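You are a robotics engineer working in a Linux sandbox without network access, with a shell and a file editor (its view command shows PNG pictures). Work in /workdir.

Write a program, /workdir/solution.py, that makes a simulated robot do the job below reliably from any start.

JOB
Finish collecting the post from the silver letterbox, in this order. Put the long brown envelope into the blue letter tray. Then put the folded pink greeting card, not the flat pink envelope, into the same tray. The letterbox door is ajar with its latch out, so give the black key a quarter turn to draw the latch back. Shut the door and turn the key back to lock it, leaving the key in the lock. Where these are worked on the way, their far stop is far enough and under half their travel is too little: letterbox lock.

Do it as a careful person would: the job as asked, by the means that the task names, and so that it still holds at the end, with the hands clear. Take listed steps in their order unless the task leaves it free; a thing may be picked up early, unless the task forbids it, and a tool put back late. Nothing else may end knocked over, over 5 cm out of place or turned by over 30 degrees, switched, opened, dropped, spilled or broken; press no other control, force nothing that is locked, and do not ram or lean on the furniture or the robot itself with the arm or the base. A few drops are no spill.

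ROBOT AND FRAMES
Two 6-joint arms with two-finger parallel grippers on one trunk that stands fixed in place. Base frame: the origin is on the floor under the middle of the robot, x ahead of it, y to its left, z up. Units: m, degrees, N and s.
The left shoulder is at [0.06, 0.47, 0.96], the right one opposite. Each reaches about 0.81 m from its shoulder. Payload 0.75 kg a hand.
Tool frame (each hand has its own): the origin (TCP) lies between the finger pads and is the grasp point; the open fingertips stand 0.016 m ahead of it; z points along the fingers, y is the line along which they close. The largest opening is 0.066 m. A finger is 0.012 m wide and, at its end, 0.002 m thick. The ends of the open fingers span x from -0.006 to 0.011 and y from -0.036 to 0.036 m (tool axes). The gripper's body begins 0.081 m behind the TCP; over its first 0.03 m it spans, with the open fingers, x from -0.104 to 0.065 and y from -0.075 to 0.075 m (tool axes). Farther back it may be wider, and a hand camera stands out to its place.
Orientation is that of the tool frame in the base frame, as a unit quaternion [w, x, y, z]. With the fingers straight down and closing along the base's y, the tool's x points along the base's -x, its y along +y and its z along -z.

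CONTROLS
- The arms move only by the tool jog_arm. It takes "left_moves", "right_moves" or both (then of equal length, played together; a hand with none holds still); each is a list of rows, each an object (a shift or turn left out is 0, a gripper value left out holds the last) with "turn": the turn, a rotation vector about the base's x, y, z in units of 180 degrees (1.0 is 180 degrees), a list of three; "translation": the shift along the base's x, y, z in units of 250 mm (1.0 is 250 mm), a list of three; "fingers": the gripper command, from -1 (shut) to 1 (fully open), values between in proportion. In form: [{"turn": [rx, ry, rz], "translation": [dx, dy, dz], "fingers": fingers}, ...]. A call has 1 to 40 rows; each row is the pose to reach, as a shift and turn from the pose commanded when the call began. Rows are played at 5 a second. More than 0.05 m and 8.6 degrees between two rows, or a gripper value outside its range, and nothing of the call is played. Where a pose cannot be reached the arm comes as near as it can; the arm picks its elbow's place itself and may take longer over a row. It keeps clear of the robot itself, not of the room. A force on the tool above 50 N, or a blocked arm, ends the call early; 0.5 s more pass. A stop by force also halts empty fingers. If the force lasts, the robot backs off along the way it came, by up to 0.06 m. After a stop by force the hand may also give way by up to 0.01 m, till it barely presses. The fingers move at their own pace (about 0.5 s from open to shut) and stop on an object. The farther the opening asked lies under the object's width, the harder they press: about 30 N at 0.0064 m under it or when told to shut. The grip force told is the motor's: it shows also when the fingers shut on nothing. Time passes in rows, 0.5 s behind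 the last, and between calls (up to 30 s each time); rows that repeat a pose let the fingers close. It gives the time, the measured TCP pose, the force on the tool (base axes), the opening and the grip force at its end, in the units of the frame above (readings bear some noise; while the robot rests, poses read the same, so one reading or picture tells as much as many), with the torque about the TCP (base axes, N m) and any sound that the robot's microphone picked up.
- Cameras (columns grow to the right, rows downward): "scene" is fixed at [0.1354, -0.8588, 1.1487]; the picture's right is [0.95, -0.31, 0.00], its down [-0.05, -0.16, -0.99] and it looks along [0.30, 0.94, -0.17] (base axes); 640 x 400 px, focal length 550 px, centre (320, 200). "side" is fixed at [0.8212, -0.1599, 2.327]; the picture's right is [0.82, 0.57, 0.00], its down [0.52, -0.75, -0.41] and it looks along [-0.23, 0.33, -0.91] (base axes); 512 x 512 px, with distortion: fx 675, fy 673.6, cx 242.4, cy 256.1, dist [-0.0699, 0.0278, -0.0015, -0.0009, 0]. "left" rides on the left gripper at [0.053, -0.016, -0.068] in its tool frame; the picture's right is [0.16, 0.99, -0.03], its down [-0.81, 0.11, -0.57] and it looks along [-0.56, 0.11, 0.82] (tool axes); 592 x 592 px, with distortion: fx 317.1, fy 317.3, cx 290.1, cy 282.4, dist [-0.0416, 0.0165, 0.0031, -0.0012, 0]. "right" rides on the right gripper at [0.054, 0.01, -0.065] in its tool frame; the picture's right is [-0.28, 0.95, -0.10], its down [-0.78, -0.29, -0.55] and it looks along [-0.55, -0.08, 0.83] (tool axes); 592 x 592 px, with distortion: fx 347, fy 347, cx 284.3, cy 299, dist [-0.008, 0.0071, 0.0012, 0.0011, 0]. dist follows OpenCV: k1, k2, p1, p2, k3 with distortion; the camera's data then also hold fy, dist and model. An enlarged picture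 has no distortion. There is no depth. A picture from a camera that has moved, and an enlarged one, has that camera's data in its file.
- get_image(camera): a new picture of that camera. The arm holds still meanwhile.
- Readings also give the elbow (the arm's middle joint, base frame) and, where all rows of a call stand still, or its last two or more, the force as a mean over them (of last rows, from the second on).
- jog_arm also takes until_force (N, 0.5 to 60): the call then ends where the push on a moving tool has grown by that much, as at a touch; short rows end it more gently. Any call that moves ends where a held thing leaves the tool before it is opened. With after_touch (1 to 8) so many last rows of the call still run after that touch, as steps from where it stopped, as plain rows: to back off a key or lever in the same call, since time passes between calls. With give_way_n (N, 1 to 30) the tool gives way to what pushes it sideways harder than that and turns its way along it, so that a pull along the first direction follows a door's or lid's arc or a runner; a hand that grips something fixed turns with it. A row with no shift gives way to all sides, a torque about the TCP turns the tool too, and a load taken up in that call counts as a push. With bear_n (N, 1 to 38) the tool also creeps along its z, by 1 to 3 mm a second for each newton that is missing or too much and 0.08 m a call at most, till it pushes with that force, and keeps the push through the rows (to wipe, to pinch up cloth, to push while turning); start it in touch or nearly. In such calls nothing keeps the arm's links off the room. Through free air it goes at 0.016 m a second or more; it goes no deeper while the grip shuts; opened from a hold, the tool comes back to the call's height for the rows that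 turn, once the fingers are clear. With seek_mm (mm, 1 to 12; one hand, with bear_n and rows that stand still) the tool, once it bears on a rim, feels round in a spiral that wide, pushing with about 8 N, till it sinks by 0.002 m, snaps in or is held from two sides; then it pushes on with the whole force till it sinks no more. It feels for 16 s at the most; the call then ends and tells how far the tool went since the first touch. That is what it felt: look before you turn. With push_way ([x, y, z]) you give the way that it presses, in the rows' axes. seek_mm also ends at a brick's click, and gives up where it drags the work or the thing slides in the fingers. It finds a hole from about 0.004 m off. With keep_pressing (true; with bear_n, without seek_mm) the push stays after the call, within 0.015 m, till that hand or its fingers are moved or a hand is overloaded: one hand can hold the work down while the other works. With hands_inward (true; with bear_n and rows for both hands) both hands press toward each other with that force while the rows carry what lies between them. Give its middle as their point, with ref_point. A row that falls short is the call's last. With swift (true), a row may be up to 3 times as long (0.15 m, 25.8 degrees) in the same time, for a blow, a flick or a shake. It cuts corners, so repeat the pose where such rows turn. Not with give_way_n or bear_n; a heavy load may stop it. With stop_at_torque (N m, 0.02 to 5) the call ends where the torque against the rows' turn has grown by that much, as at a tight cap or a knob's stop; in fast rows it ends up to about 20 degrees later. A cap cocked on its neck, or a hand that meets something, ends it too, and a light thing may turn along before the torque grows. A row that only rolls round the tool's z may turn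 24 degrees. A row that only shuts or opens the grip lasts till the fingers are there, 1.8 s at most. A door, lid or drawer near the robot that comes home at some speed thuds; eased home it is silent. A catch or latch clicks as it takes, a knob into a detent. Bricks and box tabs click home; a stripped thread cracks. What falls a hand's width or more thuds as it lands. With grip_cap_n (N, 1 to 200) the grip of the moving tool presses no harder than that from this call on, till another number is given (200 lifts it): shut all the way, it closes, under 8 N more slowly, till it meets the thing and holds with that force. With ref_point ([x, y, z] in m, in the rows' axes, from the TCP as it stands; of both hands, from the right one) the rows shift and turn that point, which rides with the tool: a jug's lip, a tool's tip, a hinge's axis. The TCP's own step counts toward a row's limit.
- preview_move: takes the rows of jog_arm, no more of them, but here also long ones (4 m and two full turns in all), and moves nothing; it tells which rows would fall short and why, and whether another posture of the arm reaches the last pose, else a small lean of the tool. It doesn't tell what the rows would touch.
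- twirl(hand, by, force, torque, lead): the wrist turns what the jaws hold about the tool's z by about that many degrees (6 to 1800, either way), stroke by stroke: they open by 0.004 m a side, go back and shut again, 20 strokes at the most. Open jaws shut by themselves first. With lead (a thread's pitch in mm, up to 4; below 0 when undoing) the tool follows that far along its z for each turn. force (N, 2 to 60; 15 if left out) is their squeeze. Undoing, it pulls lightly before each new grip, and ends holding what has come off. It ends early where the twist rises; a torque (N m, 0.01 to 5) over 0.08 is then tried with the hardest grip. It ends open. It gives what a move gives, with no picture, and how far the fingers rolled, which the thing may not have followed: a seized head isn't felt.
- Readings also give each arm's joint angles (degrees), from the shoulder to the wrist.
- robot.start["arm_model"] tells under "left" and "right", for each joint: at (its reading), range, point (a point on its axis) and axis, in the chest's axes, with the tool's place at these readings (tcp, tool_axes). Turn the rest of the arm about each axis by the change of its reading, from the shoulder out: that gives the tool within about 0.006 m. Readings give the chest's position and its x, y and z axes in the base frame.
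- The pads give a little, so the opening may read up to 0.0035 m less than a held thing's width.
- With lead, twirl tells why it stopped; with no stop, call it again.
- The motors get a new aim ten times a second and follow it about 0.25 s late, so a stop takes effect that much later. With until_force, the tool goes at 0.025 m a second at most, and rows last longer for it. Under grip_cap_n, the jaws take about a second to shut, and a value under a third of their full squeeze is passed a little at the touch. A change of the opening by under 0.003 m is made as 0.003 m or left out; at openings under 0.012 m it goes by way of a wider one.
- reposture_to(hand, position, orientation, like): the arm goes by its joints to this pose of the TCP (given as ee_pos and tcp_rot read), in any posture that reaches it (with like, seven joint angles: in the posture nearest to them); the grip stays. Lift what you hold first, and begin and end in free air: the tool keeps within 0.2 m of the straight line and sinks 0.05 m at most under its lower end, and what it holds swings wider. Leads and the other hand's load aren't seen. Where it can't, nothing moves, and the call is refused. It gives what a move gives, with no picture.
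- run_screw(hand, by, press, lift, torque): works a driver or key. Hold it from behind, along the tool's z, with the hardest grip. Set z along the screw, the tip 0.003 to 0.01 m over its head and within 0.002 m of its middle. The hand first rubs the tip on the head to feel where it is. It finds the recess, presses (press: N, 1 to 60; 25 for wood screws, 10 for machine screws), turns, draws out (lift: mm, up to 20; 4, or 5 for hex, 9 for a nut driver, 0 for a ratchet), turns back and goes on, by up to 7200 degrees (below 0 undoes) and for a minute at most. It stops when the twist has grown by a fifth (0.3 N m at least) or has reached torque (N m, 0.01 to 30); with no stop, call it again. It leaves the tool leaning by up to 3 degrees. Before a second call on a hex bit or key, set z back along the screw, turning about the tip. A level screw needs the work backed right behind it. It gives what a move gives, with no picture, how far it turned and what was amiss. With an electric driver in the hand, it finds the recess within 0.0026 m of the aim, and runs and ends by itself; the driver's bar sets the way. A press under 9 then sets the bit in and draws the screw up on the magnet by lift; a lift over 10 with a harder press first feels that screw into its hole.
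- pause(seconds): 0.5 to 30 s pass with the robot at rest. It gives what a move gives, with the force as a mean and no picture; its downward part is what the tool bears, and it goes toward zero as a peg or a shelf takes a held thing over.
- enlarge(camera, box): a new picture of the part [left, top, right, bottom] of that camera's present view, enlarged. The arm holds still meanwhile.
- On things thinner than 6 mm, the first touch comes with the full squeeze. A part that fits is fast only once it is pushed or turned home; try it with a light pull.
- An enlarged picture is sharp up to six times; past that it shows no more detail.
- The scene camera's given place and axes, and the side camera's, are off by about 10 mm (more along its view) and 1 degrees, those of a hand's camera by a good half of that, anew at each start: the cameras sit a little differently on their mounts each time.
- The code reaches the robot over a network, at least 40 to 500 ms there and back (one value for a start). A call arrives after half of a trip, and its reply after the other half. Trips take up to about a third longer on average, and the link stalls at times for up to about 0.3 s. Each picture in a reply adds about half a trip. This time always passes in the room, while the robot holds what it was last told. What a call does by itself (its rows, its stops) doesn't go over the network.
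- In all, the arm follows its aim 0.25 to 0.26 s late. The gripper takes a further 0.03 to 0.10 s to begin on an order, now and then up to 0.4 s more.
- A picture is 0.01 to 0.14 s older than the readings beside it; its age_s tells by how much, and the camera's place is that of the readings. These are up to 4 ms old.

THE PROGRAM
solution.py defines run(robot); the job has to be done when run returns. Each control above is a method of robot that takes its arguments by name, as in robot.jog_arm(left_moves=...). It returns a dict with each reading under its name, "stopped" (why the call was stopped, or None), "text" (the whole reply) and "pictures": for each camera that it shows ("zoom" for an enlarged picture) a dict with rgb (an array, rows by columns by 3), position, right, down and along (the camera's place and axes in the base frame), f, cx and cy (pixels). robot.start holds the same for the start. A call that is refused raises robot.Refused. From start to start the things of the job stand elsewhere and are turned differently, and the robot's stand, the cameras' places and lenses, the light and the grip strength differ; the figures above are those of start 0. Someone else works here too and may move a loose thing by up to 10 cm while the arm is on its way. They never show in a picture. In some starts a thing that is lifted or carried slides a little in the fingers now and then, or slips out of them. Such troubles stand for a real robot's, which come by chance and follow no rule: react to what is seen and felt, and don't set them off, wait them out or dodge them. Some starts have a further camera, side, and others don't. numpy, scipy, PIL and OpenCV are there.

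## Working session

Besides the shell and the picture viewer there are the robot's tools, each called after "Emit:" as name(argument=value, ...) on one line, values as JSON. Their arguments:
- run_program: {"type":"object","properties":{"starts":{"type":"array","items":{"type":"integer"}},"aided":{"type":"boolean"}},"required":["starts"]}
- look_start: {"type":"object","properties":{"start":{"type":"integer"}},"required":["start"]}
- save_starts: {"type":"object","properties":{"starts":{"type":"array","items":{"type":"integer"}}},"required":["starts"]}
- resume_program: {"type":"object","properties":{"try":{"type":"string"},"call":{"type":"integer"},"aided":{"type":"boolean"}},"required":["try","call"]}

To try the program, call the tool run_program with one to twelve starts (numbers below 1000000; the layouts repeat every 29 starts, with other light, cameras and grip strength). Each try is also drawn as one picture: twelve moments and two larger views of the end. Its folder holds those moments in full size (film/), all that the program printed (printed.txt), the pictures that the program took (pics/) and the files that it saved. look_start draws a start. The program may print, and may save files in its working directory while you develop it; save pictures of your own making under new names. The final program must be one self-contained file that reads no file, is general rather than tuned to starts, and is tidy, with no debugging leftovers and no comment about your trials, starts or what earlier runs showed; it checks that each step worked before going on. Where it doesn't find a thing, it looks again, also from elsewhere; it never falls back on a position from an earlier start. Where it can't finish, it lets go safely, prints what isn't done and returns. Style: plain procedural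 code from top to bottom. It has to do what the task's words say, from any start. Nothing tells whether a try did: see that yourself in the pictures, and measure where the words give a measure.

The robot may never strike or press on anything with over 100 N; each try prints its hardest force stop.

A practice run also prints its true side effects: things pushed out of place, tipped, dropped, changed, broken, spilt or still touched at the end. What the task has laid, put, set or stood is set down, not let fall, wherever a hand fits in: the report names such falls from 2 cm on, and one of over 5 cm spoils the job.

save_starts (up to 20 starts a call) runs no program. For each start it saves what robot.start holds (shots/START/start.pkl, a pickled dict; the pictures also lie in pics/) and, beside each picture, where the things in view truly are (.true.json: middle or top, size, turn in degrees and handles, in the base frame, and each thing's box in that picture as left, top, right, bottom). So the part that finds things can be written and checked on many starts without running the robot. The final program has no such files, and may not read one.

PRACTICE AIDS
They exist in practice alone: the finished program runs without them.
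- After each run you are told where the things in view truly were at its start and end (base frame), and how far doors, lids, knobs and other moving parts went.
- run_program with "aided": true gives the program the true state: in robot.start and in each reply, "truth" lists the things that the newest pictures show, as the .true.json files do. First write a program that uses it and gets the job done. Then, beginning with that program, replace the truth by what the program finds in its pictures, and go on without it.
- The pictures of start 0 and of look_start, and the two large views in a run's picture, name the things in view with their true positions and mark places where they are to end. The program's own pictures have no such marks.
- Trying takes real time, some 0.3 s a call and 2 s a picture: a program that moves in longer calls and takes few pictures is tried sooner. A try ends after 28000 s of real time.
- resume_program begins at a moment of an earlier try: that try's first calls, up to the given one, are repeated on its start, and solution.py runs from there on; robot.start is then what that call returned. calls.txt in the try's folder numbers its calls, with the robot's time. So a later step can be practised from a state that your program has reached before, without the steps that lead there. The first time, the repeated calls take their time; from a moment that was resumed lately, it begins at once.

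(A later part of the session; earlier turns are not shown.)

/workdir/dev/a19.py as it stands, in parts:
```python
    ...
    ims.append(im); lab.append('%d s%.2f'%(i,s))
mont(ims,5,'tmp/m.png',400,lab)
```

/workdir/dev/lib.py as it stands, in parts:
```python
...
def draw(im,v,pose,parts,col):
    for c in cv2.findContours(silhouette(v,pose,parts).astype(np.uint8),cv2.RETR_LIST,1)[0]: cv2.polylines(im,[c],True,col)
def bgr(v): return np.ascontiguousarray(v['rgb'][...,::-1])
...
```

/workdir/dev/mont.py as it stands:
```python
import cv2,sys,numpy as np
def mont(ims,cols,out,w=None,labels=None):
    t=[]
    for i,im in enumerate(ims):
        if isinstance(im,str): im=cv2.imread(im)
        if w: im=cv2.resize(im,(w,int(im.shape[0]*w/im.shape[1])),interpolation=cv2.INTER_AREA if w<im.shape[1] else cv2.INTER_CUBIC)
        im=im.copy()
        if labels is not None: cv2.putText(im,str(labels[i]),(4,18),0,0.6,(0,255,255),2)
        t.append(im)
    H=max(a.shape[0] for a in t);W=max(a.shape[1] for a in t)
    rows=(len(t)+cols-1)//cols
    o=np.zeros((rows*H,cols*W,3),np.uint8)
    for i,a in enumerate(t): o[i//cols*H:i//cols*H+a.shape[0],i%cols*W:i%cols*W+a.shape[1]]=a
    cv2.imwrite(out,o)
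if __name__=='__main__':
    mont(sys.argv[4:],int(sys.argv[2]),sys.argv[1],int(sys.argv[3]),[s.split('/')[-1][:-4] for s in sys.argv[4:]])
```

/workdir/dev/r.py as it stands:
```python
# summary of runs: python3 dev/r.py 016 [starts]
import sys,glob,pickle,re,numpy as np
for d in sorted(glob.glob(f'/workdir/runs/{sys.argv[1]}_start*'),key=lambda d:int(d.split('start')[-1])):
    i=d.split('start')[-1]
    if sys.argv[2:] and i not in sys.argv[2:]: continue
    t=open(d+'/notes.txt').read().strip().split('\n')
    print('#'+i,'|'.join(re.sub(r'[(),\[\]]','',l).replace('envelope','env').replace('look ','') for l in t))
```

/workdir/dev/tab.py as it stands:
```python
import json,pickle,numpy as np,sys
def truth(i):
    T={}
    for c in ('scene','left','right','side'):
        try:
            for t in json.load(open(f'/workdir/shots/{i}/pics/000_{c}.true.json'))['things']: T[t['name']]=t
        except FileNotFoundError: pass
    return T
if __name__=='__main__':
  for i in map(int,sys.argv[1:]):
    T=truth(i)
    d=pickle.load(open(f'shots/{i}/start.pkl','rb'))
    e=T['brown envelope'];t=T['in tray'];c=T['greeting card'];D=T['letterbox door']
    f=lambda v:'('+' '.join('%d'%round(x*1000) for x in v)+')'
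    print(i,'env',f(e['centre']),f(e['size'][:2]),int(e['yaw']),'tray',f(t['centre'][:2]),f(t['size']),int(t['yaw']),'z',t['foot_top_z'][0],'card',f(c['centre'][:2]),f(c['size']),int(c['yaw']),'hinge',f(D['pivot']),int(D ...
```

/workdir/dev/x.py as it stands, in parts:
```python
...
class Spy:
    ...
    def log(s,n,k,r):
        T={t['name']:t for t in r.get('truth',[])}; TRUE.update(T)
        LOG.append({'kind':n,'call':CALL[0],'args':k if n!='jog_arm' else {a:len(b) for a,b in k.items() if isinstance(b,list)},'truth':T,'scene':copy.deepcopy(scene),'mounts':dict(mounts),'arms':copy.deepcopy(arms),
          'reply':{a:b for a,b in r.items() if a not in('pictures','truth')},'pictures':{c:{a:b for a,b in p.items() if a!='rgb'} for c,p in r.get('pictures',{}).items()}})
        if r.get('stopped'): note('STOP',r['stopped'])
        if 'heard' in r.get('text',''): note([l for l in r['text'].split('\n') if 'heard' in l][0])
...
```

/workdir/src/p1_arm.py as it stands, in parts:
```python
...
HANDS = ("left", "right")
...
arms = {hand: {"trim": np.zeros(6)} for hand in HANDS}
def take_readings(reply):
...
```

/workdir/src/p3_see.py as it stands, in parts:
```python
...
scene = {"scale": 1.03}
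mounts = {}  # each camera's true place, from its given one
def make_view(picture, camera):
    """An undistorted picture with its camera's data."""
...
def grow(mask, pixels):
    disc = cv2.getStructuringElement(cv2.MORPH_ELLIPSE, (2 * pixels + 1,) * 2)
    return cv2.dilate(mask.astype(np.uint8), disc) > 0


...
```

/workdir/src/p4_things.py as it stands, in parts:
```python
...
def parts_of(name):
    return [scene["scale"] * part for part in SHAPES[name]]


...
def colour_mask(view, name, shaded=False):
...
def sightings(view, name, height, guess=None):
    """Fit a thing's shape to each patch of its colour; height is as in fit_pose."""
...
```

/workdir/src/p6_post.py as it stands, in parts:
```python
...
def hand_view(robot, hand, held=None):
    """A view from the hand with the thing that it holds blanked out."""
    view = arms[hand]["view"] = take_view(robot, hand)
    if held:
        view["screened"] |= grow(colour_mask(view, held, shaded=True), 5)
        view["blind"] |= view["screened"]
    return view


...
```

Emit:
run_program(starts=[1,2,3,5,6,8,22,28], aided=true)

```text
start 1: the program did not end by itself; ended at 112 s after 63 calls; force stops 0; side effects: none; picture: runs/016_start1/film.png
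truly, at the start (base frame, m): brown envelope middle [0.663, -0.139, 1.042], turned -96.0 degrees; in tray middle [0.472, 0.233, 0.773], turned 60.0 degrees; greeting card middle [0.385, -0.301, 0.817], turned -12.0 degrees; letterbox lock middle [0.538, -0.216, 0.887], turned to 0.0 degrees (shut 0.0, open 90.0); letterbox door middle [0.567, -0.153, 0.882], turned to 25.0 degrees (shut 0.0, open 112.0); black key middle [0.528, -0.2, 0.887], turned -31.0 degrees; letterbox middle [0.649, -0.169, 0.891], turned -96.0 degrees
truly, at the end (base frame, m): brown envelope middle [0.522, 0.224, 0.744], turned -29.0 degrees; in tray middle [0.461, 0.224, 0.773], turned 61.0 degrees; greeting card middle [0.385, -0.301, 0.817], turned -12.0 degrees; letterbox lock middle [0.538, -0.216, 0.887], turned to 0.0 degrees (shut 0.0, open 90.0); letterbox door middle [0.567, -0.153, 0.882], turned to 25.0 degrees (shut 0.0, open 112.0)
truly, parts that move: letterbox lock turns from 0 (shut) to 90 (open) degrees: 0 at the start, 0 to 0 on the way, 0 at the end; letterbox door turns from 0 (shut) to 112 (open) degrees: 25 at the start, 25 to 25 on the way, 25 at the end
Not done card

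start 2: the program ran to its end; ended at 127 s after 62 calls; force stops 0; side effects: none; picture: runs/016_start2/film.png
truly, at the start (base frame, m): brown envelope middle [0.435, 0.487, 0.975], turned -48.0 degrees; in tray middle [0.148, 0.662, 0.725], turned 143.0 degrees; greeting card middle [0.309, 0.054, 0.765], turned -91.0 degrees; letterbox lock middle [0.408, 0.354, 0.831], turned to 0.0 degrees (shut 0.0, open 90.0); letterbox door middle [0.383, 0.413, 0.826], turned to 25.0 degrees (shut 0.0, open 112.0); letterbox middle [0.446, 0.459, 0.834], turned -48.0 degrees; black key middle [0.391, 0.357, 0.831], turned 17.0 degrees
truly, at the end (base frame, m): brown envelope middle [0.201, 0.693, 0.698], turned -39.0 degrees; in tray middle [0.163, 0.655, 0.725], turned 141.0 degrees; greeting card middle [0.216, 0.676, 0.725], turned 13.0 degrees; letterbox lock middle [0.408, 0.354, 0.831], turned to 0.0 degrees (shut 0.0, open 90.0); letterbox door middle [0.383, 0.413, 0.826], turned to 25.0 degrees (shut 0.0, open 112.0); letterbox middle [0.446, 0.459, 0.834], turned -48.0 degrees; black key middle [0.391, 0.357, 0.831], turned 17.0 degrees
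truly, parts that move: letterbox lock turns from 0 (shut) to 90 (open) degrees: 0 at the start, 0 to 0 on the way, 0 at the end; letterbox door turns from 0 (shut) to 112 (open) degrees: 25 at the start, 25 to 25 on the way, 25 at the end

start 3: the program ran to its end; ended at 114 s after 58 calls; force stops 0; side effects: none; picture: runs/016_start3/film.png
truly, at the start (base frame, m): brown envelope middle [0.361, 0.642, 1.054], turned -41.0 degrees; in tray middle [0.08, 0.86, 0.785], turned 129.0 degrees; greeting card middle [0.459, 0.184, 0.828], turned -38.0 degrees; letterbox lock middle [0.353, 0.496, 0.899], turned to 0.0 degrees (shut 0.0, open 90.0); letterbox door middle [0.318, 0.556, 0.894], turned to 25.0 degrees (shut 0.0, open 112.0); black key middle [0.335, 0.496, 0.899], turned 24.0 degrees; letterbox middle [0.378, 0.614, 0.902], turned -41.0 degrees
truly, at the end (base frame, m): brown envelope middle [0.111, 0.867, 0.756], turned 20.0 degrees; in tray middle [0.08, 0.86, 0.785], turned 129.0 degrees; greeting card middle [0.151, 0.874, 0.785], turned -47.0 degrees; letterbox lock middle [0.353, 0.496, 0.899], turned to 0.0 degrees (shut 0.0, open 90.0); letterbox door middle [0.318, 0.556, 0.894], turned to 25.0 degrees (shut 0.0, open 112.0); black key middle [0.334, 0.497, 0.899], turned 24.0 degrees; letterbox middle [0.378, 0.614, 0.902], turned -41.0 degrees
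truly, parts that move: letterbox lock turns from 0 (shut) to 90 (open) degrees: 0 at the start, 0 to 0 on the way, 0 at the end; letterbox door turns from 0 (shut) to 112 (open) degrees: 25 at the start, 25 to 25 on the way, 25 at the end; top drawer slides from 0 (shut) to 393 (open) mm: 0 at the start, 0 to 0 on the way, 0 at the end

start 5: the program ran to its end; ended at 162 s after 84 calls; force stops 0; side effects: none; picture: runs/016_start5/film.png
truly, at the start (base frame, m): brown envelope middle [0.66, 0.051, 0.965], turned -87.0 degrees; in tray middle [0.394, 0.347, 0.715], turned -154.0 degrees; greeting card middle [0.488, -0.205, 0.755], turned 130.0 degrees; letterbox lock middle [0.556, -0.035, 0.821], turned to 0.0 degrees (shut 0.0, open 90.0); letterbox door middle [0.574, 0.027, 0.816], turned to 25.0 degrees (shut 0.0, open 112.0); black key middle [0.545, -0.023, 0.821], turned -22.0 degrees
truly, at the end (base frame, m): brown envelope middle [0.383, 0.306, 0.688], turned -75.0 degrees; in tray middle [0.397, 0.337, 0.715], turned -155.0 degrees; greeting card middle [0.415, 0.263, 0.716], turned 8.0 degrees; letterbox lock middle [0.556, -0.035, 0.821], turned to 0.0 degrees (shut 0.0, open 90.0); letterbox door middle [0.574, 0.027, 0.816], turned to 25.0 degrees (shut 0.0, open 112.0)
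truly, parts that move: letterbox lock turns from 0 (shut) to 90 (open) degrees: 0 at the start, 0 to 0 on the way, 0 at the end; letterbox door turns from 0 (shut) to 112 (open) degrees: 25 at the start, 25 to 25 on the way, 25 at the end; letter scale tare button slides from 0 (shut) to 2 (open) mm: -0 at the start, -0 to -0 on the way, -0 at the end

start 6: the program ran to its end; ended at 62 s after 42 calls; force stops 0; side effects: none; picture: runs/016_start6/film.png
truly, at the start (base frame, m): brown envelope middle [0.506, -0.494, 0.988], turned -141.0 degrees; in tray middle [0.652, -0.117, 0.734], turned 48.0 degrees; greeting card middle [0.263, -0.233, 0.775], turned -168.0 degrees; letterbox lock middle [0.372, -0.462, 0.842], turned to 0.0 degrees (shut 0.0, open 90.0); letterbox door middle [0.433, -0.439, 0.837], turned to 25.0 degrees (shut 0.0, open 112.0); black key middle [0.376, -0.445, 0.842], turned -76.0 degrees; letterbox middle [0.477, -0.505, 0.845], turned -141.0 degrees
truly, at the end (base frame, m): brown envelope middle [0.506, -0.494, 0.988], turned -141.0 degrees; in tray middle [0.652, -0.117, 0.734], turned 48.0 degrees; greeting card middle [0.263, -0.233, 0.775], turned -168.0 degrees; letterbox lock middle [0.372, -0.462, 0.842], turned to 0.0 degrees (shut 0.0, open 90.0); letterbox door middle [0.433, -0.439, 0.837], turned to 25.0 degrees (shut 0.0, open 112.0); black key middle [0.376, -0.445, 0.842], turned -76.0 degrees; letterbox middle [0.477, -0.505, 0.845], turned -141.0 degrees
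truly, parts that move: letterbox lock turns from 0 (shut) to 90 (open) degrees: 0 at the start, 0 to 0 on the way, 0 at the end; letterbox door turns from 0 (shut) to 112 (open) degrees: 25 at the start, 25 to 25 on the way, 25 at the end
Not done envelope

start 8: the program did not end by itself; ended at 137 s after 65 calls; force stops 0; side effects: none; picture: runs/016_start8/film.png
truly, at the start (base frame, m): brown envelope middle [0.627, 0.026, 0.953], turned -89.0 degrees; in tray middle [0.432, 0.325, 0.71], turned 92.0 degrees; greeting card middle [0.384, -0.348, 0.749], turned -126.0 degrees; letterbox lock middle [0.523, -0.055, 0.813], turned to 0.0 degrees (shut 0.0, open 90.0); letterbox door middle [0.542, 0.005, 0.808], turned to 25.0 degrees (shut 0.0, open 112.0); black key middle [0.512, -0.042, 0.813], turned -24.0 degrees; letterbox middle [0.618, -0.001, 0.816], turned -89.0 degrees
truly, at the end (base frame, m): brown envelope middle [0.468, 0.331, 0.684], turned 5.0 degrees; in tray middle [0.432, 0.325, 0.71], turned 92.0 degrees; greeting card middle [0.384, -0.348, 0.749], turned -126.0 degrees; letterbox lock middle [0.523, -0.055, 0.813], turned to 0.0 degrees (shut 0.0, open 90.0); letterbox door middle [0.542, 0.005, 0.808], turned to 25.0 degrees (shut 0.0, open 112.0)
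truly, parts that move: letterbox lock turns from 0 (shut) to 90 (open) degrees: 0 at the start, 0 to 0 on the way, 0 at the end; letterbox door turns from 0 (shut) to 112 (open) degrees: 25 at the start, 25 to 25 on the way, 25 at the end; cabinet door turns from 0 (shut) to 115 (open) degrees: 0 at the start, 0 to 0 on the way, 0 at the end; letter scale tare button slides from 0 (shut) to 2 (open) mm: -0 at the start, -0 to -0 on the way, -0 at the end
Not done card

start 22: the program ran to its end; ended at 170 s after 94 calls; force stops 1, the hardest at 50 N; side effects: letterbox was pushed out of place; picture: runs/016_start22/film.png
truly, at the start (base frame, m): brown envelope middle [0.684, -0.396, 1.074], turned -96.0 degrees; in tray middle [0.562, -0.038, 0.799], turned -47.0 degrees; greeting card middle [0.424, -0.786, 0.844], turned -17.0 degrees; letterbox lock middle [0.556, -0.474, 0.916], turned to 0.0 degrees (shut 0.0, open 90.0); letterbox door middle [0.586, -0.41, 0.91], turned to 25.0 degrees (shut 0.0, open 112.0); black key middle [0.546, -0.459, 0.915], turned -31.0 degrees
truly, at the end (base frame, m): brown envelope middle [0.616, -0.031, 0.77], turned 26.0 degrees; in tray middle [0.565, -0.036, 0.799], turned -47.0 degrees; greeting card middle [0.559, -0.012, 0.799], turned -13.0 degrees; letterbox lock middle [0.272, -0.425, 0.916], turned to 0.2 degrees (shut 0.0, open 90.0); letterbox door middle [0.335, -0.392, 0.91], turned to 100.4 degrees (shut 0.0, open 112.0); black key middle [0.273, -0.406, 0.915], turned -70.0 degrees; letterbox middle [0.507, -0.412, 0.919], turned -58.0 degrees
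truly, parts that move: letterbox lock turns from 0 (shut) to 90 (open) degrees: 0 at the start, 0 to 0.2 on the way, 0.2 at the end; letterbox door turns from 0 (shut) to 112 (open) degrees: 25 at the start, 25 to 101.1 on the way, 100.4 at the end; top drawer slides from 0 (shut) to 401 (open) mm: 0 at the start, 0 to 0 on the way, 0 at the end
stopped in row 10 (right hand): the force on the tool passed its limit at 50 N (the readings are from after the stop); the commanded pose is now the measured one

start 28: the program did not end by itself; ended at 176 s after 88 calls; force stops 0; side effects: letter was dropped, not set down; brown envelope was let fall 26 cm into its place; picture: runs/016_start28/film.png
truly, at the start (base frame, m): brown envelope middle [0.621, -0.247, 1.051], turned -135.0 degrees; in tray middle [0.657, 0.212, 0.779], turned -4.0 degrees; greeting card middle [0.336, -0.13, 0.823], turned -110.0 degrees; letterbox lock middle [0.474, -0.228, 0.894], turned to 0.0 degrees (shut 0.0, open 90.0); letterbox door middle [0.537, -0.197, 0.889], turned to 25.0 degrees (shut 0.0, open 112.0); black key middle [0.476, -0.209, 0.894], turned -70.0 degrees; letterbox middle [0.59, -0.263, 0.898], turned -135.0 degrees
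truly, at the end (base frame, m): brown envelope middle [0.41, -0.089, 0.745], turned 110.0 degrees; in tray middle [0.657, 0.212, 0.779], turned -4.0 degrees; greeting card middle [0.331, -0.13, 0.823], turned -106.0 degrees; letterbox lock middle [0.475, -0.231, 0.894], turned to 0.0 degrees (shut 0.0, open 90.0); letterbox door middle [0.538, -0.199, 0.889], turned to 23.6 degrees (shut 0.0, open 112.0)
truly, parts that move: letterbox lock turns from 0 (shut) to 90 (open) degrees: 0 at the start, 0 to 0 on the way, 0 at the end; letterbox door turns from 0 (shut) to 112 (open) degrees: 25 at the start, 23.6 to 25 on the way, 23.6 at the end
Not done card
```

```bash
cd /workdir && python3 dev/r.py 016; ls runs/016_start1; tail -n 5 runs/016_start1/calls.txt; cat runs/016_start1/printed.txt
```

```text
#1 12 survey 1.061 0.742|12 pick env left 26 4.7|14 env 0.67 -1 5 8 -1 0 1|16 env 0.64 -10 0 0 -2 -1 -180|22 env 0.55 53 34 48 0 -2 -10|23 lay 3.9|25 tray 0.85 -3 2 -6 0 0 1|27 tray None|32 pick card right 6 3.1|35 card 0.44 9 -6 -2 -1 0 148|38 pick card right 6 3.1|40 card 0.45 10 -9 -1 0 0 -1|43 pick card right 6 3.1|45 card 0.45 9 -9 -1 0 0 -1|48 pick card right 6 3.1|50 card 0.44 9 -9 -1 0 0 -1|53 pick card right 6 3.1|55 card 0.44 8 -9 0 0 0 -1|58 pick card right 6 3.1|60 card 0.43 8 -9 -1 0 0 -1
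#2 14 survey 1.0 0.695|14 pick env left 19 2.7|16 env 0.99 4 0 9 -2 0 1|18 env 0.26 16 -42 -2 1 0 -14|24 env None|25 lay 2.3|28 tray 0.56 3 -22 -7 0 -1 -179|28 lay 2.6|30 tray 0.56 -9 1 0 -1 -1 -180|30 lay 2.5|32 tray 0.5 -4 1 -1 -1 1 0|35 tray 0.58 -8 12 11 0 -2 2|40 pick card left 7 1.0|42 card 0.94 -1 -7 -4 -1 -1 1|44 card 0.89 0 2 2 0 0 0|50 card 0.48 -17 46 26 -1 0 27|51 lay 1.0|54 tray 0.57 4 -6 4 1 0 -1|56 tray 0.28 -9 10 -4 0 0 0
#3 14 survey 1.065 0.747|14 pick env left 18 0.7|16 env 0.87 8 -6 8 -2 2 1|18 env 0.81 3 -5 1 0 1 -2|24 env 0.63 14 2 39 -1 2 -101|25 lay 0.4|28 tray 0.38 26 -4 -5 0 -1 1|30 tray 0.46 0 -19 0 0 0 2|35 pick card left 30 0.2|38 card 0.85 -6 -6 3 1 0 2|40 card 0.88 0 1 -1 0 0 0|46 card 0.41 33 -33 31 0 -1 102|47 lay 0.1|50 tray 0.59 14 -20 3 -2 0 2|52 tray 0.43 -17 4 12 2 0 -1
#5 12 survey 0.999 0.681|12 pick env left 18 0.6|14 env 0.93 31 9 33 -5 2 6|14 pick env left 18 0.6|16 env 0.91 0 -1 1 0 0 0|18 env 0.93 1 13 -14 2 3 1|24 env 0.69 53 49 53 4 -2 89|25 lay 0.3|27 tray 0.62 -82 -17 0 1 0 4|27 lay 0.2|29 tray 0.51 39 3 6 -3 -1 -179|29 lay 1.0|31 tray 0.58 0 -6 -1 0 0 -180|31 lay 0.3|33 tray 0.46 44 20 0 -1 0 93|35 tray 0.55 29 -11 1 0 -2 4|40 pick card right 7 3.0|43 card 0.88 -12 -7 -1 0 0 -1|45 card 0.97 1 0 2 -1 2 2|51 card 0.44 -7 60 36 -1 2 11|52 lay 335.4|59 card 0.9 -2 -6 -1 -2 2 0|59 pick card left 7 0.0|62 card 0.94 0 44 9 5 1 4|62 pick card left 7 0.0|64 card 0.53 3 -11 -6 -6 2 4|66 card 0.93 5 3 3 6 -4 -4|72 card 0.61 -8 -26 4 -3 0 179|73 lay 0.0|76 tray 0.73 -7 -20 20 0 -1 1|78 tray 0.22 -1 -181 0 1 -3 83
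#6 12 survey 1.0 0.708|12 pick env right 26 3.6|14 env 0.07 -9 -9 0 0 0 6|17 pick env right 60 3.6|19 env 0.07 67 8 0 -1 0 0|22 pick env right 26 3.6|24 env 0.03 -1 -15 0 0 0 -12|27 pick env right 26 3.6|29 env 0.07 -140 36 1 0 0 94|32 pick env right 26 3.6|34 env 0.07 -138 24 0 0 0 101|37 pick env right 60 3.6|39 env 0.04 16 16 0 1 0 -19
#8 12 survey 0.969 0.679|12 pick env left 21 0.5|14 env 0.92 -1 9 15 -2 1 0|16 env None|22 env None|23 lay 0.4|26 tray 0.39 -41 -17 5 -2 1 1|29 tray 0.57 -36 -4 1 -1 0 1|34 pick card right 6 3.0|37 card 0.47 1 -2 0 0 0 1|40 pick card right 6 3.0|42 card 0.48 -11 -2 0 0 0 2|45 pick card right 6 3.0|47 card 0.48 -12 -2 0 0 0 2|50 pick card right 6 3.0|52 card 0.48 -12 -2 0 0 0 2|55 pick card right 6 3.0|57 card 0.47 -12 -2 0 0 0 2|60 pick card right 6 3.0|62 card 0.47 -11 -2 0 0 0 2
#22 26 survey 1.095 0.762|26 pick env right 24 2.3|29 env 0.76 -8 10 15 -1 -1 180|31 env 0.62 -103 61 -5 0 1 89|38 env None|39 lay 1.8|41 tray 0.62 4 1 -17 0 -1 -1|43 tray 0.09 -61 -36 -11 0 1 -96|48 pick card right 30 0.1|51 card None|55 pick card right 30 0.1|58 card None|62 pick card right 30 0.1|65 card None|67 STOP stopped in row 10 right hand: the force on the tool passed its limit at 50 N the readings are from after the stop; the commanded pose is now the measured one|70 pick card right 30 0.1|73 card 0.95 3 5 3 0 0 -1|75 card 0.78 4 2 1 0 -2 1|82 card 0.64 -10 33 -4 2 -4 180|83 lay 0.1|86 tray 0.9 -8 -3 6 0 0 -1|88 tray 0.32 -48 35 1 1 1 92
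#28 12 survey 1.073 0.747|12 pick env right 32 17.0|14 env 0.71 -7 2 7 0 1 -178|16 env -0.0 -59 -32 0 0 0 111|22 env None|23 lay 437.0|29 env 0.72 3 4 7 0 -1 0|29 pick env left 22 2.1|32 env 0.73 13 0 9 -1 -1 1|34 env 0.72 9 2 -6 0 0 1|47 env None|48 lay 0.9|50 tray 0.88 12 7 1 0 -1 1|53 tray 0.42 63 -7 -1 -1 0 -179|58 pick card left 4 2.1|60 card 0.44 3 -34 0 0 0 -27|63 pick card left 4 2.1|65 card 0.4 10 -4 0 0 0 2|68 pick card left 4 2.1|70 card 0.41 10 -4 0 0 0 1|73 pick card left 4 2.1|75 card 0.41 9 -4 0 0 0 2|78 pick card left 4 2.1|80 card 0.41 10 -4 0 0 0 2|83 pick card left 4 2.1|85 card 0.41 11 -5 0 0 0 1
calls.txt
film
film.png
log.pkl
notes.txt
pics
printed.txt
solution.py
59 108.3 s jog_arm
60 108.5 s get_image
61 111.6 s jog_arm
62 111.8 s get_image
63 112.2 s get_image
Not done card
```

```bash
cd /workdir && ls -la runs/016_*/log.pkl; sed -i 's/view = arms\[hand\]\["view"\] = take_view/view = take_view/' src/p6_post.py
cat >> dev/lib.py <<'E'
def note(*a): print(*a)
def load(run,i):
    d=f'/workdir/runs/{run}_start{i}'; L=pickle.load(open(d+'/log.pkl','rb'))
    F=[f for f in sorted(glob.glob(d+'/pics/*.png')) if '/000_' not in f]
    for e,f in zip([e for e in L if e['kind'] in('get_image','enlarge')],F): e['file']=f
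    T={}
    for e in L:
        T=dict(T,**e.get('truth',{})); e['all']=T
    return L
def entry(L,c): return [e for e in L if e['call']==c and e['kind']!='note'][0]
def restore(e):
    scene.clear(); scene.update(e['scene']); mounts.clear(); mounts.update(e['mounts'])
    for h in HANDS: arms[h].update(e['arms'][h])
def view_of(e):
    restore(e); (c,p),=e['pictures'].items()
    return make_view(dict(p,rgb=cv2.imread(e['file'])[...,::-1]),e['args']['camera'])
E
cat > dev/v.py <<'E'
# overlays: python3 dev/v.py run:start:call:name[:held] ...
from lib import *
ims=[];lab=[]
for a in sys.argv[1:]:
    r,i,c,*n=a.split(':'); n=[{'e':'envelope','t':'tray','c':'card'}[k] for k in n]
    e=entry(load(r,i),int(c)); v=view_of(e); im=bgr(v)
    if n[1:]: v['blind']|=grow(colour_mask(v,n[1],True),5)
    for k in cv2.findContours(v['blind'].astype(np.uint8),cv2.RETR_LIST,1)[0]: cv2.polylines(im,[k],True,(0,140,255))
    if n and n[0] in scene:
        n=n[0]; draw(im,v,scene[n],parts_of(n),(255,255,255))
        for f in sightings(v,n,(scene[n][2,3],0.02),scene[n]):
            E=f['edge'].round().astype(int).clip(0,np.array(im.shape[1::-1])-1); im[E[:,1],E[:,0]]=(255,255,0)
            draw(im,v,f['pose'],parts_of(n),(0,255,0) if f['score']>0.5 else (0,0,255))
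            cv2.putText(im,'%.2f'%f['score'],tuple(E.mean(0).astype(int).tolist()),0,0.7,(255,255,255),2)
    ims.append(im); lab.append(a)
mont(ims,min(4,len(ims)),'tmp/m.png',490,lab)
E
python3 dev/v.py 016:6:14:e 016:3:28:t:e 016:2:28:t:e 016:5:27:t:e 016:5:33:t:e 016:22:51:c 016:22:29:e 016:5:14:e
```

```text
-rw-r--r-- 1 agent agent  338045472 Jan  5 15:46 runs/016_start1/log.pkl
-rw-r--r-- 1 agent agent  483935042 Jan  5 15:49 runs/016_start2/log.pkl
-rw-r--r-- 1 agent agent  683865730 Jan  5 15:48 runs/016_start22/log.pkl
-rw-r--r-- 1 agent agent  647233536 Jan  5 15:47 runs/016_start28/log.pkl
-rw-r--r-- 1 agent agent  441866094 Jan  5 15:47 runs/016_start3/log.pkl
-rw-r--r-- 1 agent agent 1167505044 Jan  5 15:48 runs/016_start5/log.pkl
-rw-r--r-- 1 agent agent  294581146 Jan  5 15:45 runs/016_start6/log.pkl
-rw-r--r-- 1 agent agent  348217747 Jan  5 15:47 runs/016_start8/log.pkl
```

View /workdir/tmp/m.png

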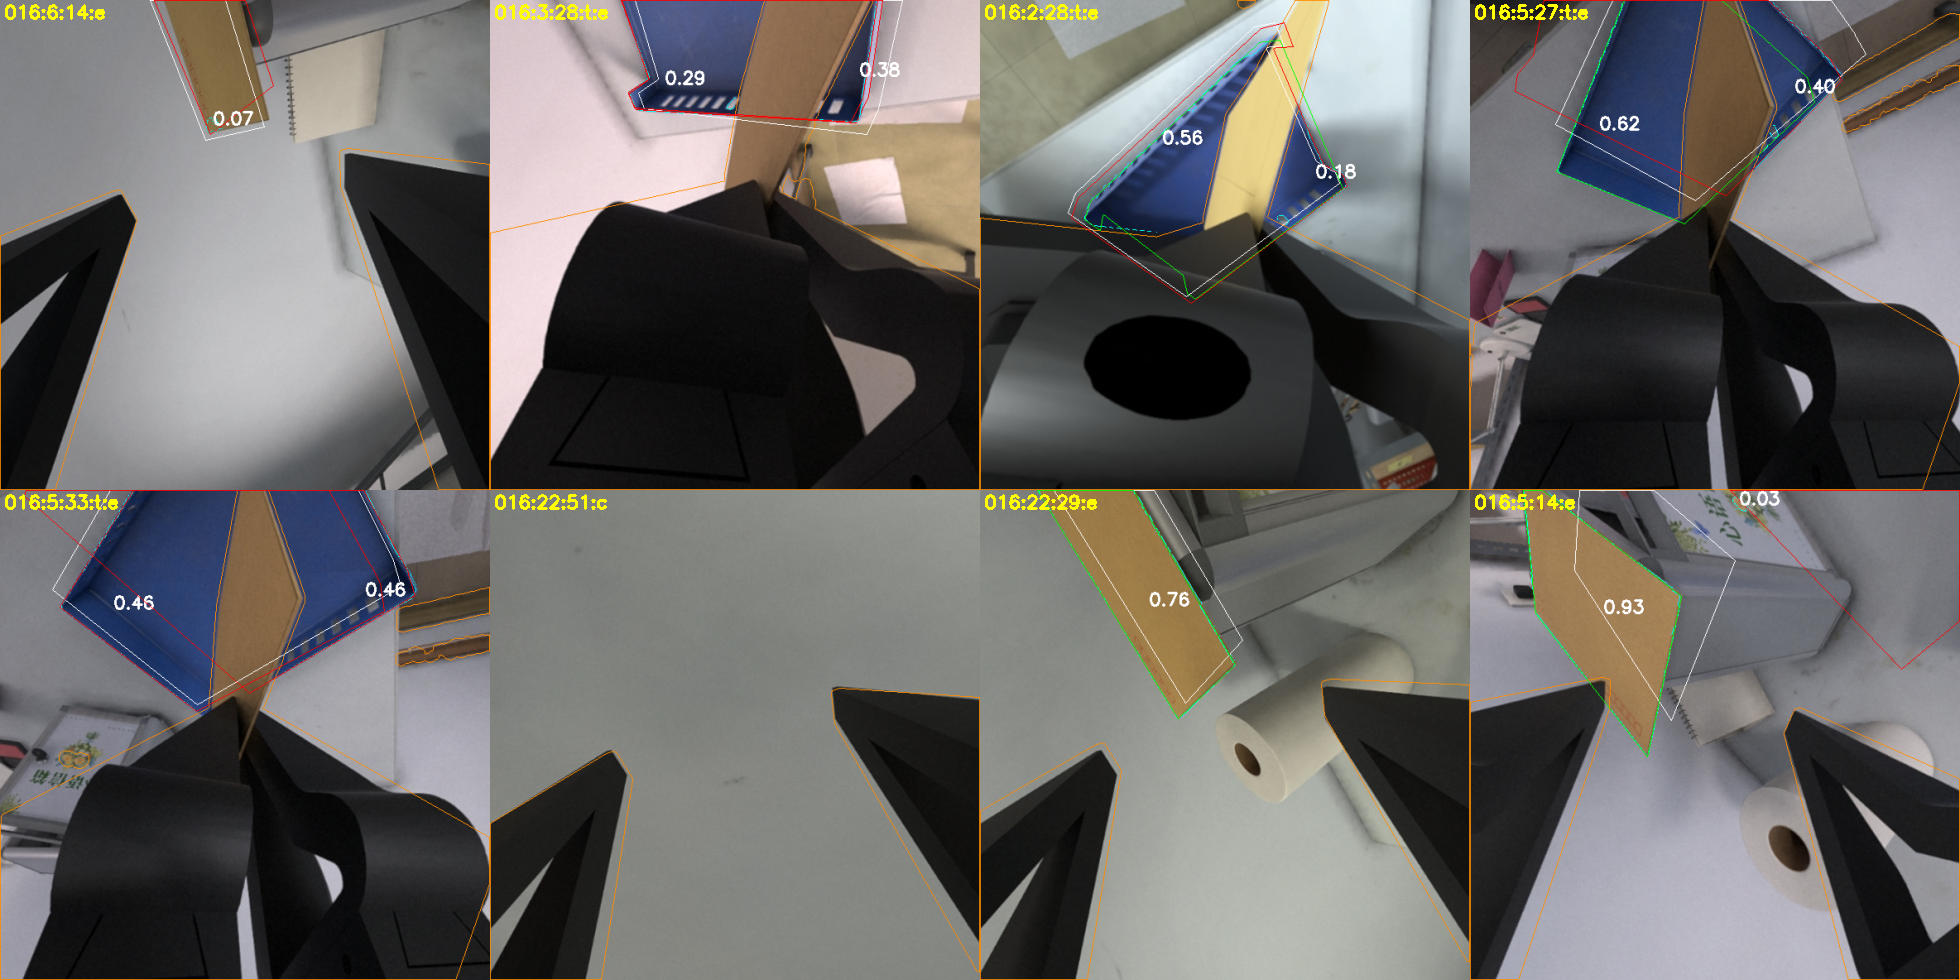

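```bash
cd /workdir && python3 - <<'E'
import pickle,glob
for f in glob.glob('runs/016_*/log.pkl'):
    try: L=pickle.load(open(f,'rb'))
    except Exception as e: print(f,e); open(f,'wb').close(); continue
    for e in L:
        for a in e.get('arms',{}).values(): a.pop('view',None)
    pickle.dump(L,open(f,'wb'))
E
cat > dev/j.py <<'E'
# joints per call: python3 dev/j.py run start from to [thing]
from lib import *
np.set_printoptions(precision=0)
L=load(*sys.argv[1:3]); C=[e for e in L if e['kind']!='note']
for e,nx in zip(C,C[1:]+C[-1:]):
    if int(sys.argv[3])<=e['call']<=int(sys.argv[4]) and e['kind'] in('jog_arm','reposture_to'):
        h=e['args'].get('hand') or list(e['args'])[0].split('_')[0]; take_readings(e['reply']); a=arms[h]
        t=[{k:e['all'][n][k] for k in ('centre','yaw','tilt','now') if k in e['all'][n]} for n in e['all'] for w in sys.argv[5:] if n.endswith(w)]
        print(e['call'],e['kind'][:3],h[0],e['args'].get(h+'_moves'),a['joints'],'aim',nx['arms'][h].get('aim'),a['pose'][:3,3]*1000,a['opening'],*[list(x.values()) for x in t])
E
python3 dev/j.py 016 22 44 75; python3 - <<'E'
import pickle
L=pickle.load(open('/workdir/runs/016_start22/log.pkl','rb'))
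for e in L:
    if e['call'] in (49,50) and e['kind']=='jog_arm': print(e['reply']['text'][:1500])
E
```

```text
runs/016_start8/log.pkl Ran out of input
runs/016_start28/log.pkl pickle data was truncated
runs/016_start1/log.pkl Ran out of input
44 jog r 16 [ 25.  47.  89. -85. -51.   8.] aim [ 25.  47.  89. -85. -51.   9.] [508. -89. 828.] 0.0
46 jog r 3 [ 25.  47.  89. -86. -51.   9.] aim [ 25.  45.  88. -85. -51.   8.] [506. -90. 827.] 0.0299
47 jog r 17 [ 25.  30.  80. -99. -50.  26.] aim [ 25.  28.  79. -99. -50.  26.] [ 536.  -82. 1018.] 0.0299
49 jog r 40 [  4.  18.  70. -75.  -1.  67.] aim [-33.  15.  51.  -8.  90. 120.] [ 705. -420. 1252.] 0.066
50 jog r 7 [  8.  16.  83. -92.  13. 106.] aim [-38.  29.  48.   0. 102. 128.] [ 688. -433. 1160.] 0.066
52 jog r 40 [  3.  21.  76. -80.   2.  75.] aim [  1. -17.  71. -14. 102.  16.] [ 718. -439. 1155.] 0.066
53 jog r 4 [  3.  21.  76. -71.   2.  66.] aim [ -0. -15.  69.   0. 117.  -0.] [ 718. -439. 1155.] 0.066
56 jog r 40 [  3.  22.  75. -68.   2.  64.] aim [-30.  21.  41. -13.  85. 117.] [ 720. -439. 1154.] 0.066
57 jog r 6 [  6.  15.  88. -69.  12.  92.] aim [-38.  29.  48.   0. 103. 128.] [ 674. -440. 1104.] 0.0643
59 jog r 40 [  3.  55.  17.  24.  42. -48.] aim [  3. -28.  57. -30.  72.  40.] [ 800. -379. 1101.] 0.0649
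60 jog r 13 [  3.  53.  16.  26.  59. -50.] aim [ -0. -15.  70.   0. 117.  -0.] [ 762. -360. 1094.] 0.0643
63 jog r 40 [  3.  54.  13.  26.  60. -49.] aim [-27.  -0.  38.   7.  92.  79.] [ 762. -360. 1094.] 0.0646
64 jog r 11 [  2.  55.  12.  28.  60. -46.] aim [-38.  30.  47.  -0. 104. 128.] [ 764. -360. 1092.] 0.0649
66 jog r 40 [  2.  55.  12.  28.  60. -46.] aim [  2.   7.  25.  21.  73. -35.] [ 764. -360. 1091.] 0.0653
67 jog r 19 [  0.  -0. 101.  39.  34. -52.] aim [  0.  -1. 101.  39.  34. -52.] [ 558. -398. 1084.] 0.066
68 rep r None [  0.  -0. 101.  39.  34. -52.] aim [  0.  -1. 101.  39.  34. -52.] [ 558. -398. 1084.] 0.066
71 jog r 40 [-37.  24.  47.   1. 100. 120.] aim [-37.  24.  47.   1. 100. 121.] [ 456. -762. 1109.] 0.066
72 jog r 2 [-38.  31.  47.  -0. 103. 127.] aim [-39.  30.  48.  -0. 103. 127.] [ 448. -778. 1054.] 0.066
74 jog r 6 [-38.  28.  67.  -0.  85. 128.] aim [-37.  25.  67.  -1.  84. 129.] [ 448. -773.  975.] 0.0422
t: 85.8
left_ee_pos: [0.3112, 0.4718, 1.2401]
left_tcp_rot: [0.071, -0.001, 0.998, 0.003]
left_contact_force: [-8.4, -0.8, -11.9]
left_wrist_torque: [0.07, -0.28, 0.06]
left_grip_width: 0.066
left_grip_force: 0.0
left_joint angles: [-0.2, -15.4, 0.0, 70.2, -0.3, 117.1, -0.3]
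left_elbow: [0.0379, 0.47, 1.2651]
right_ee_pos: [0.7053, -0.4196, 1.2515]
right_tcp_rot: [0.725, -0.079, 0.684, -0.019]
right_contact_force: [-3.6, -0.7, 0.2]
right_wrist_torque: [-0.01, -0.1, 0.35]
right_grip_width: 0.066
right_grip_force: 0.0
right_joint angles: [4.2, 17.8, 0.0, 69.6, -75.3, -0.9, 67.2]
right_elbow: [0.208, -0.4589, 1.2269]
right hand out of reach, approached as far as the arm can: row 17 (row 17: the arm can't take that pose from this posture; short by 0.009 m and 2.0 degrees)
right joints allow a turn about the tool's z of: [180.0, -340.0]
chest position: [-0.0001, -0.0, 0.9601]
chest axes: [[1.0, 0.0, 0.0], [0.0, 1.0, 0.0], [0.0, 0.0, 1.0]]
t: 88.0
left_ee_pos: [0.3111, 0.4718, 1.2401]
left_tcp_rot: [0.071, -0.001, 0.998, 0.003]
left_contact_force: [-6.8, -2.8, -12.6]
left_wrist_torque: [0.1, -0.29, 0.06]
left_grip_width: 0.066
left_grip_force: 0.0
left_joint angles: [-0.2, -15.4, 0.0, 70.2, -0.3, 117.1, -0.3]
left_elbow: [0.0379, 0.47, 1.2651]
right_ee_pos: [0.6884, -0.4332, 1.1596]
right_tcp_rot: [0.655, 0.122, 0.745, 0.039]
right_contact_force: [0.7, 1.0, 2.4]
right_wrist_torque: [-0.04, -0.03, -0.4]
right_grip_width: 0.066
right_grip_force: 0.1
right_joint angles: [7.6, 15.8, 0.0, 82.9, -91.9, 13.4, 106.6]
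right_elbow: [0.1979, -0.452, 1.2329]
right joints allow a turn about the tool's z of: [70.0, -280.0]
chest position: [-0.0001, -0.0, 0.9601]
chest axes: [[1.0, 0.0, 0.0], [0.0, 1.0, 0.0], [0.0, 0.0, 1.0]]
```

```bash
cd /workdir; ls runs/016_start28/pics/*.png | xargs -n1 basename | tr '\n' ' '; python3 dev/mont.py tmp/m.png 5 390 $(ls runs/016_start1/pics/*right.png | tail -n 1) $(ls runs/016_start8/pics/*right.png | tail -n 1) $(ls runs/016_start28/pics/*left.png | tail -n 1) $(ls runs/016_start28/pics/*left.png | sed -n '4,10p')
```

```text
000_left.png 000_right.png 000_scene.png 000_side.png 003_left.png 006_left.png 009_right.png 012_right.png 013_scene.png 014_side.png 017_right.png 019_right.png 021_right.png 024_right.png 026_right.png 027_right.png 035_right.png 039_left.png 042_left.png 053_left.png 056_left.png 058_left.png 059_left.png 062_left.png 066_left.png 069_left.png 072_left.png 075_left.png 077_scene.png 078_side.png 081_left.png 083_scene.png 084_side.png 086_left.png 089_scene.png 090_side.png 092_left.png 095_scene.png 096_side.png 098_left.png 101_scene.png 102_side.png 104_left.png 107_scene.png 108_side.png 
```

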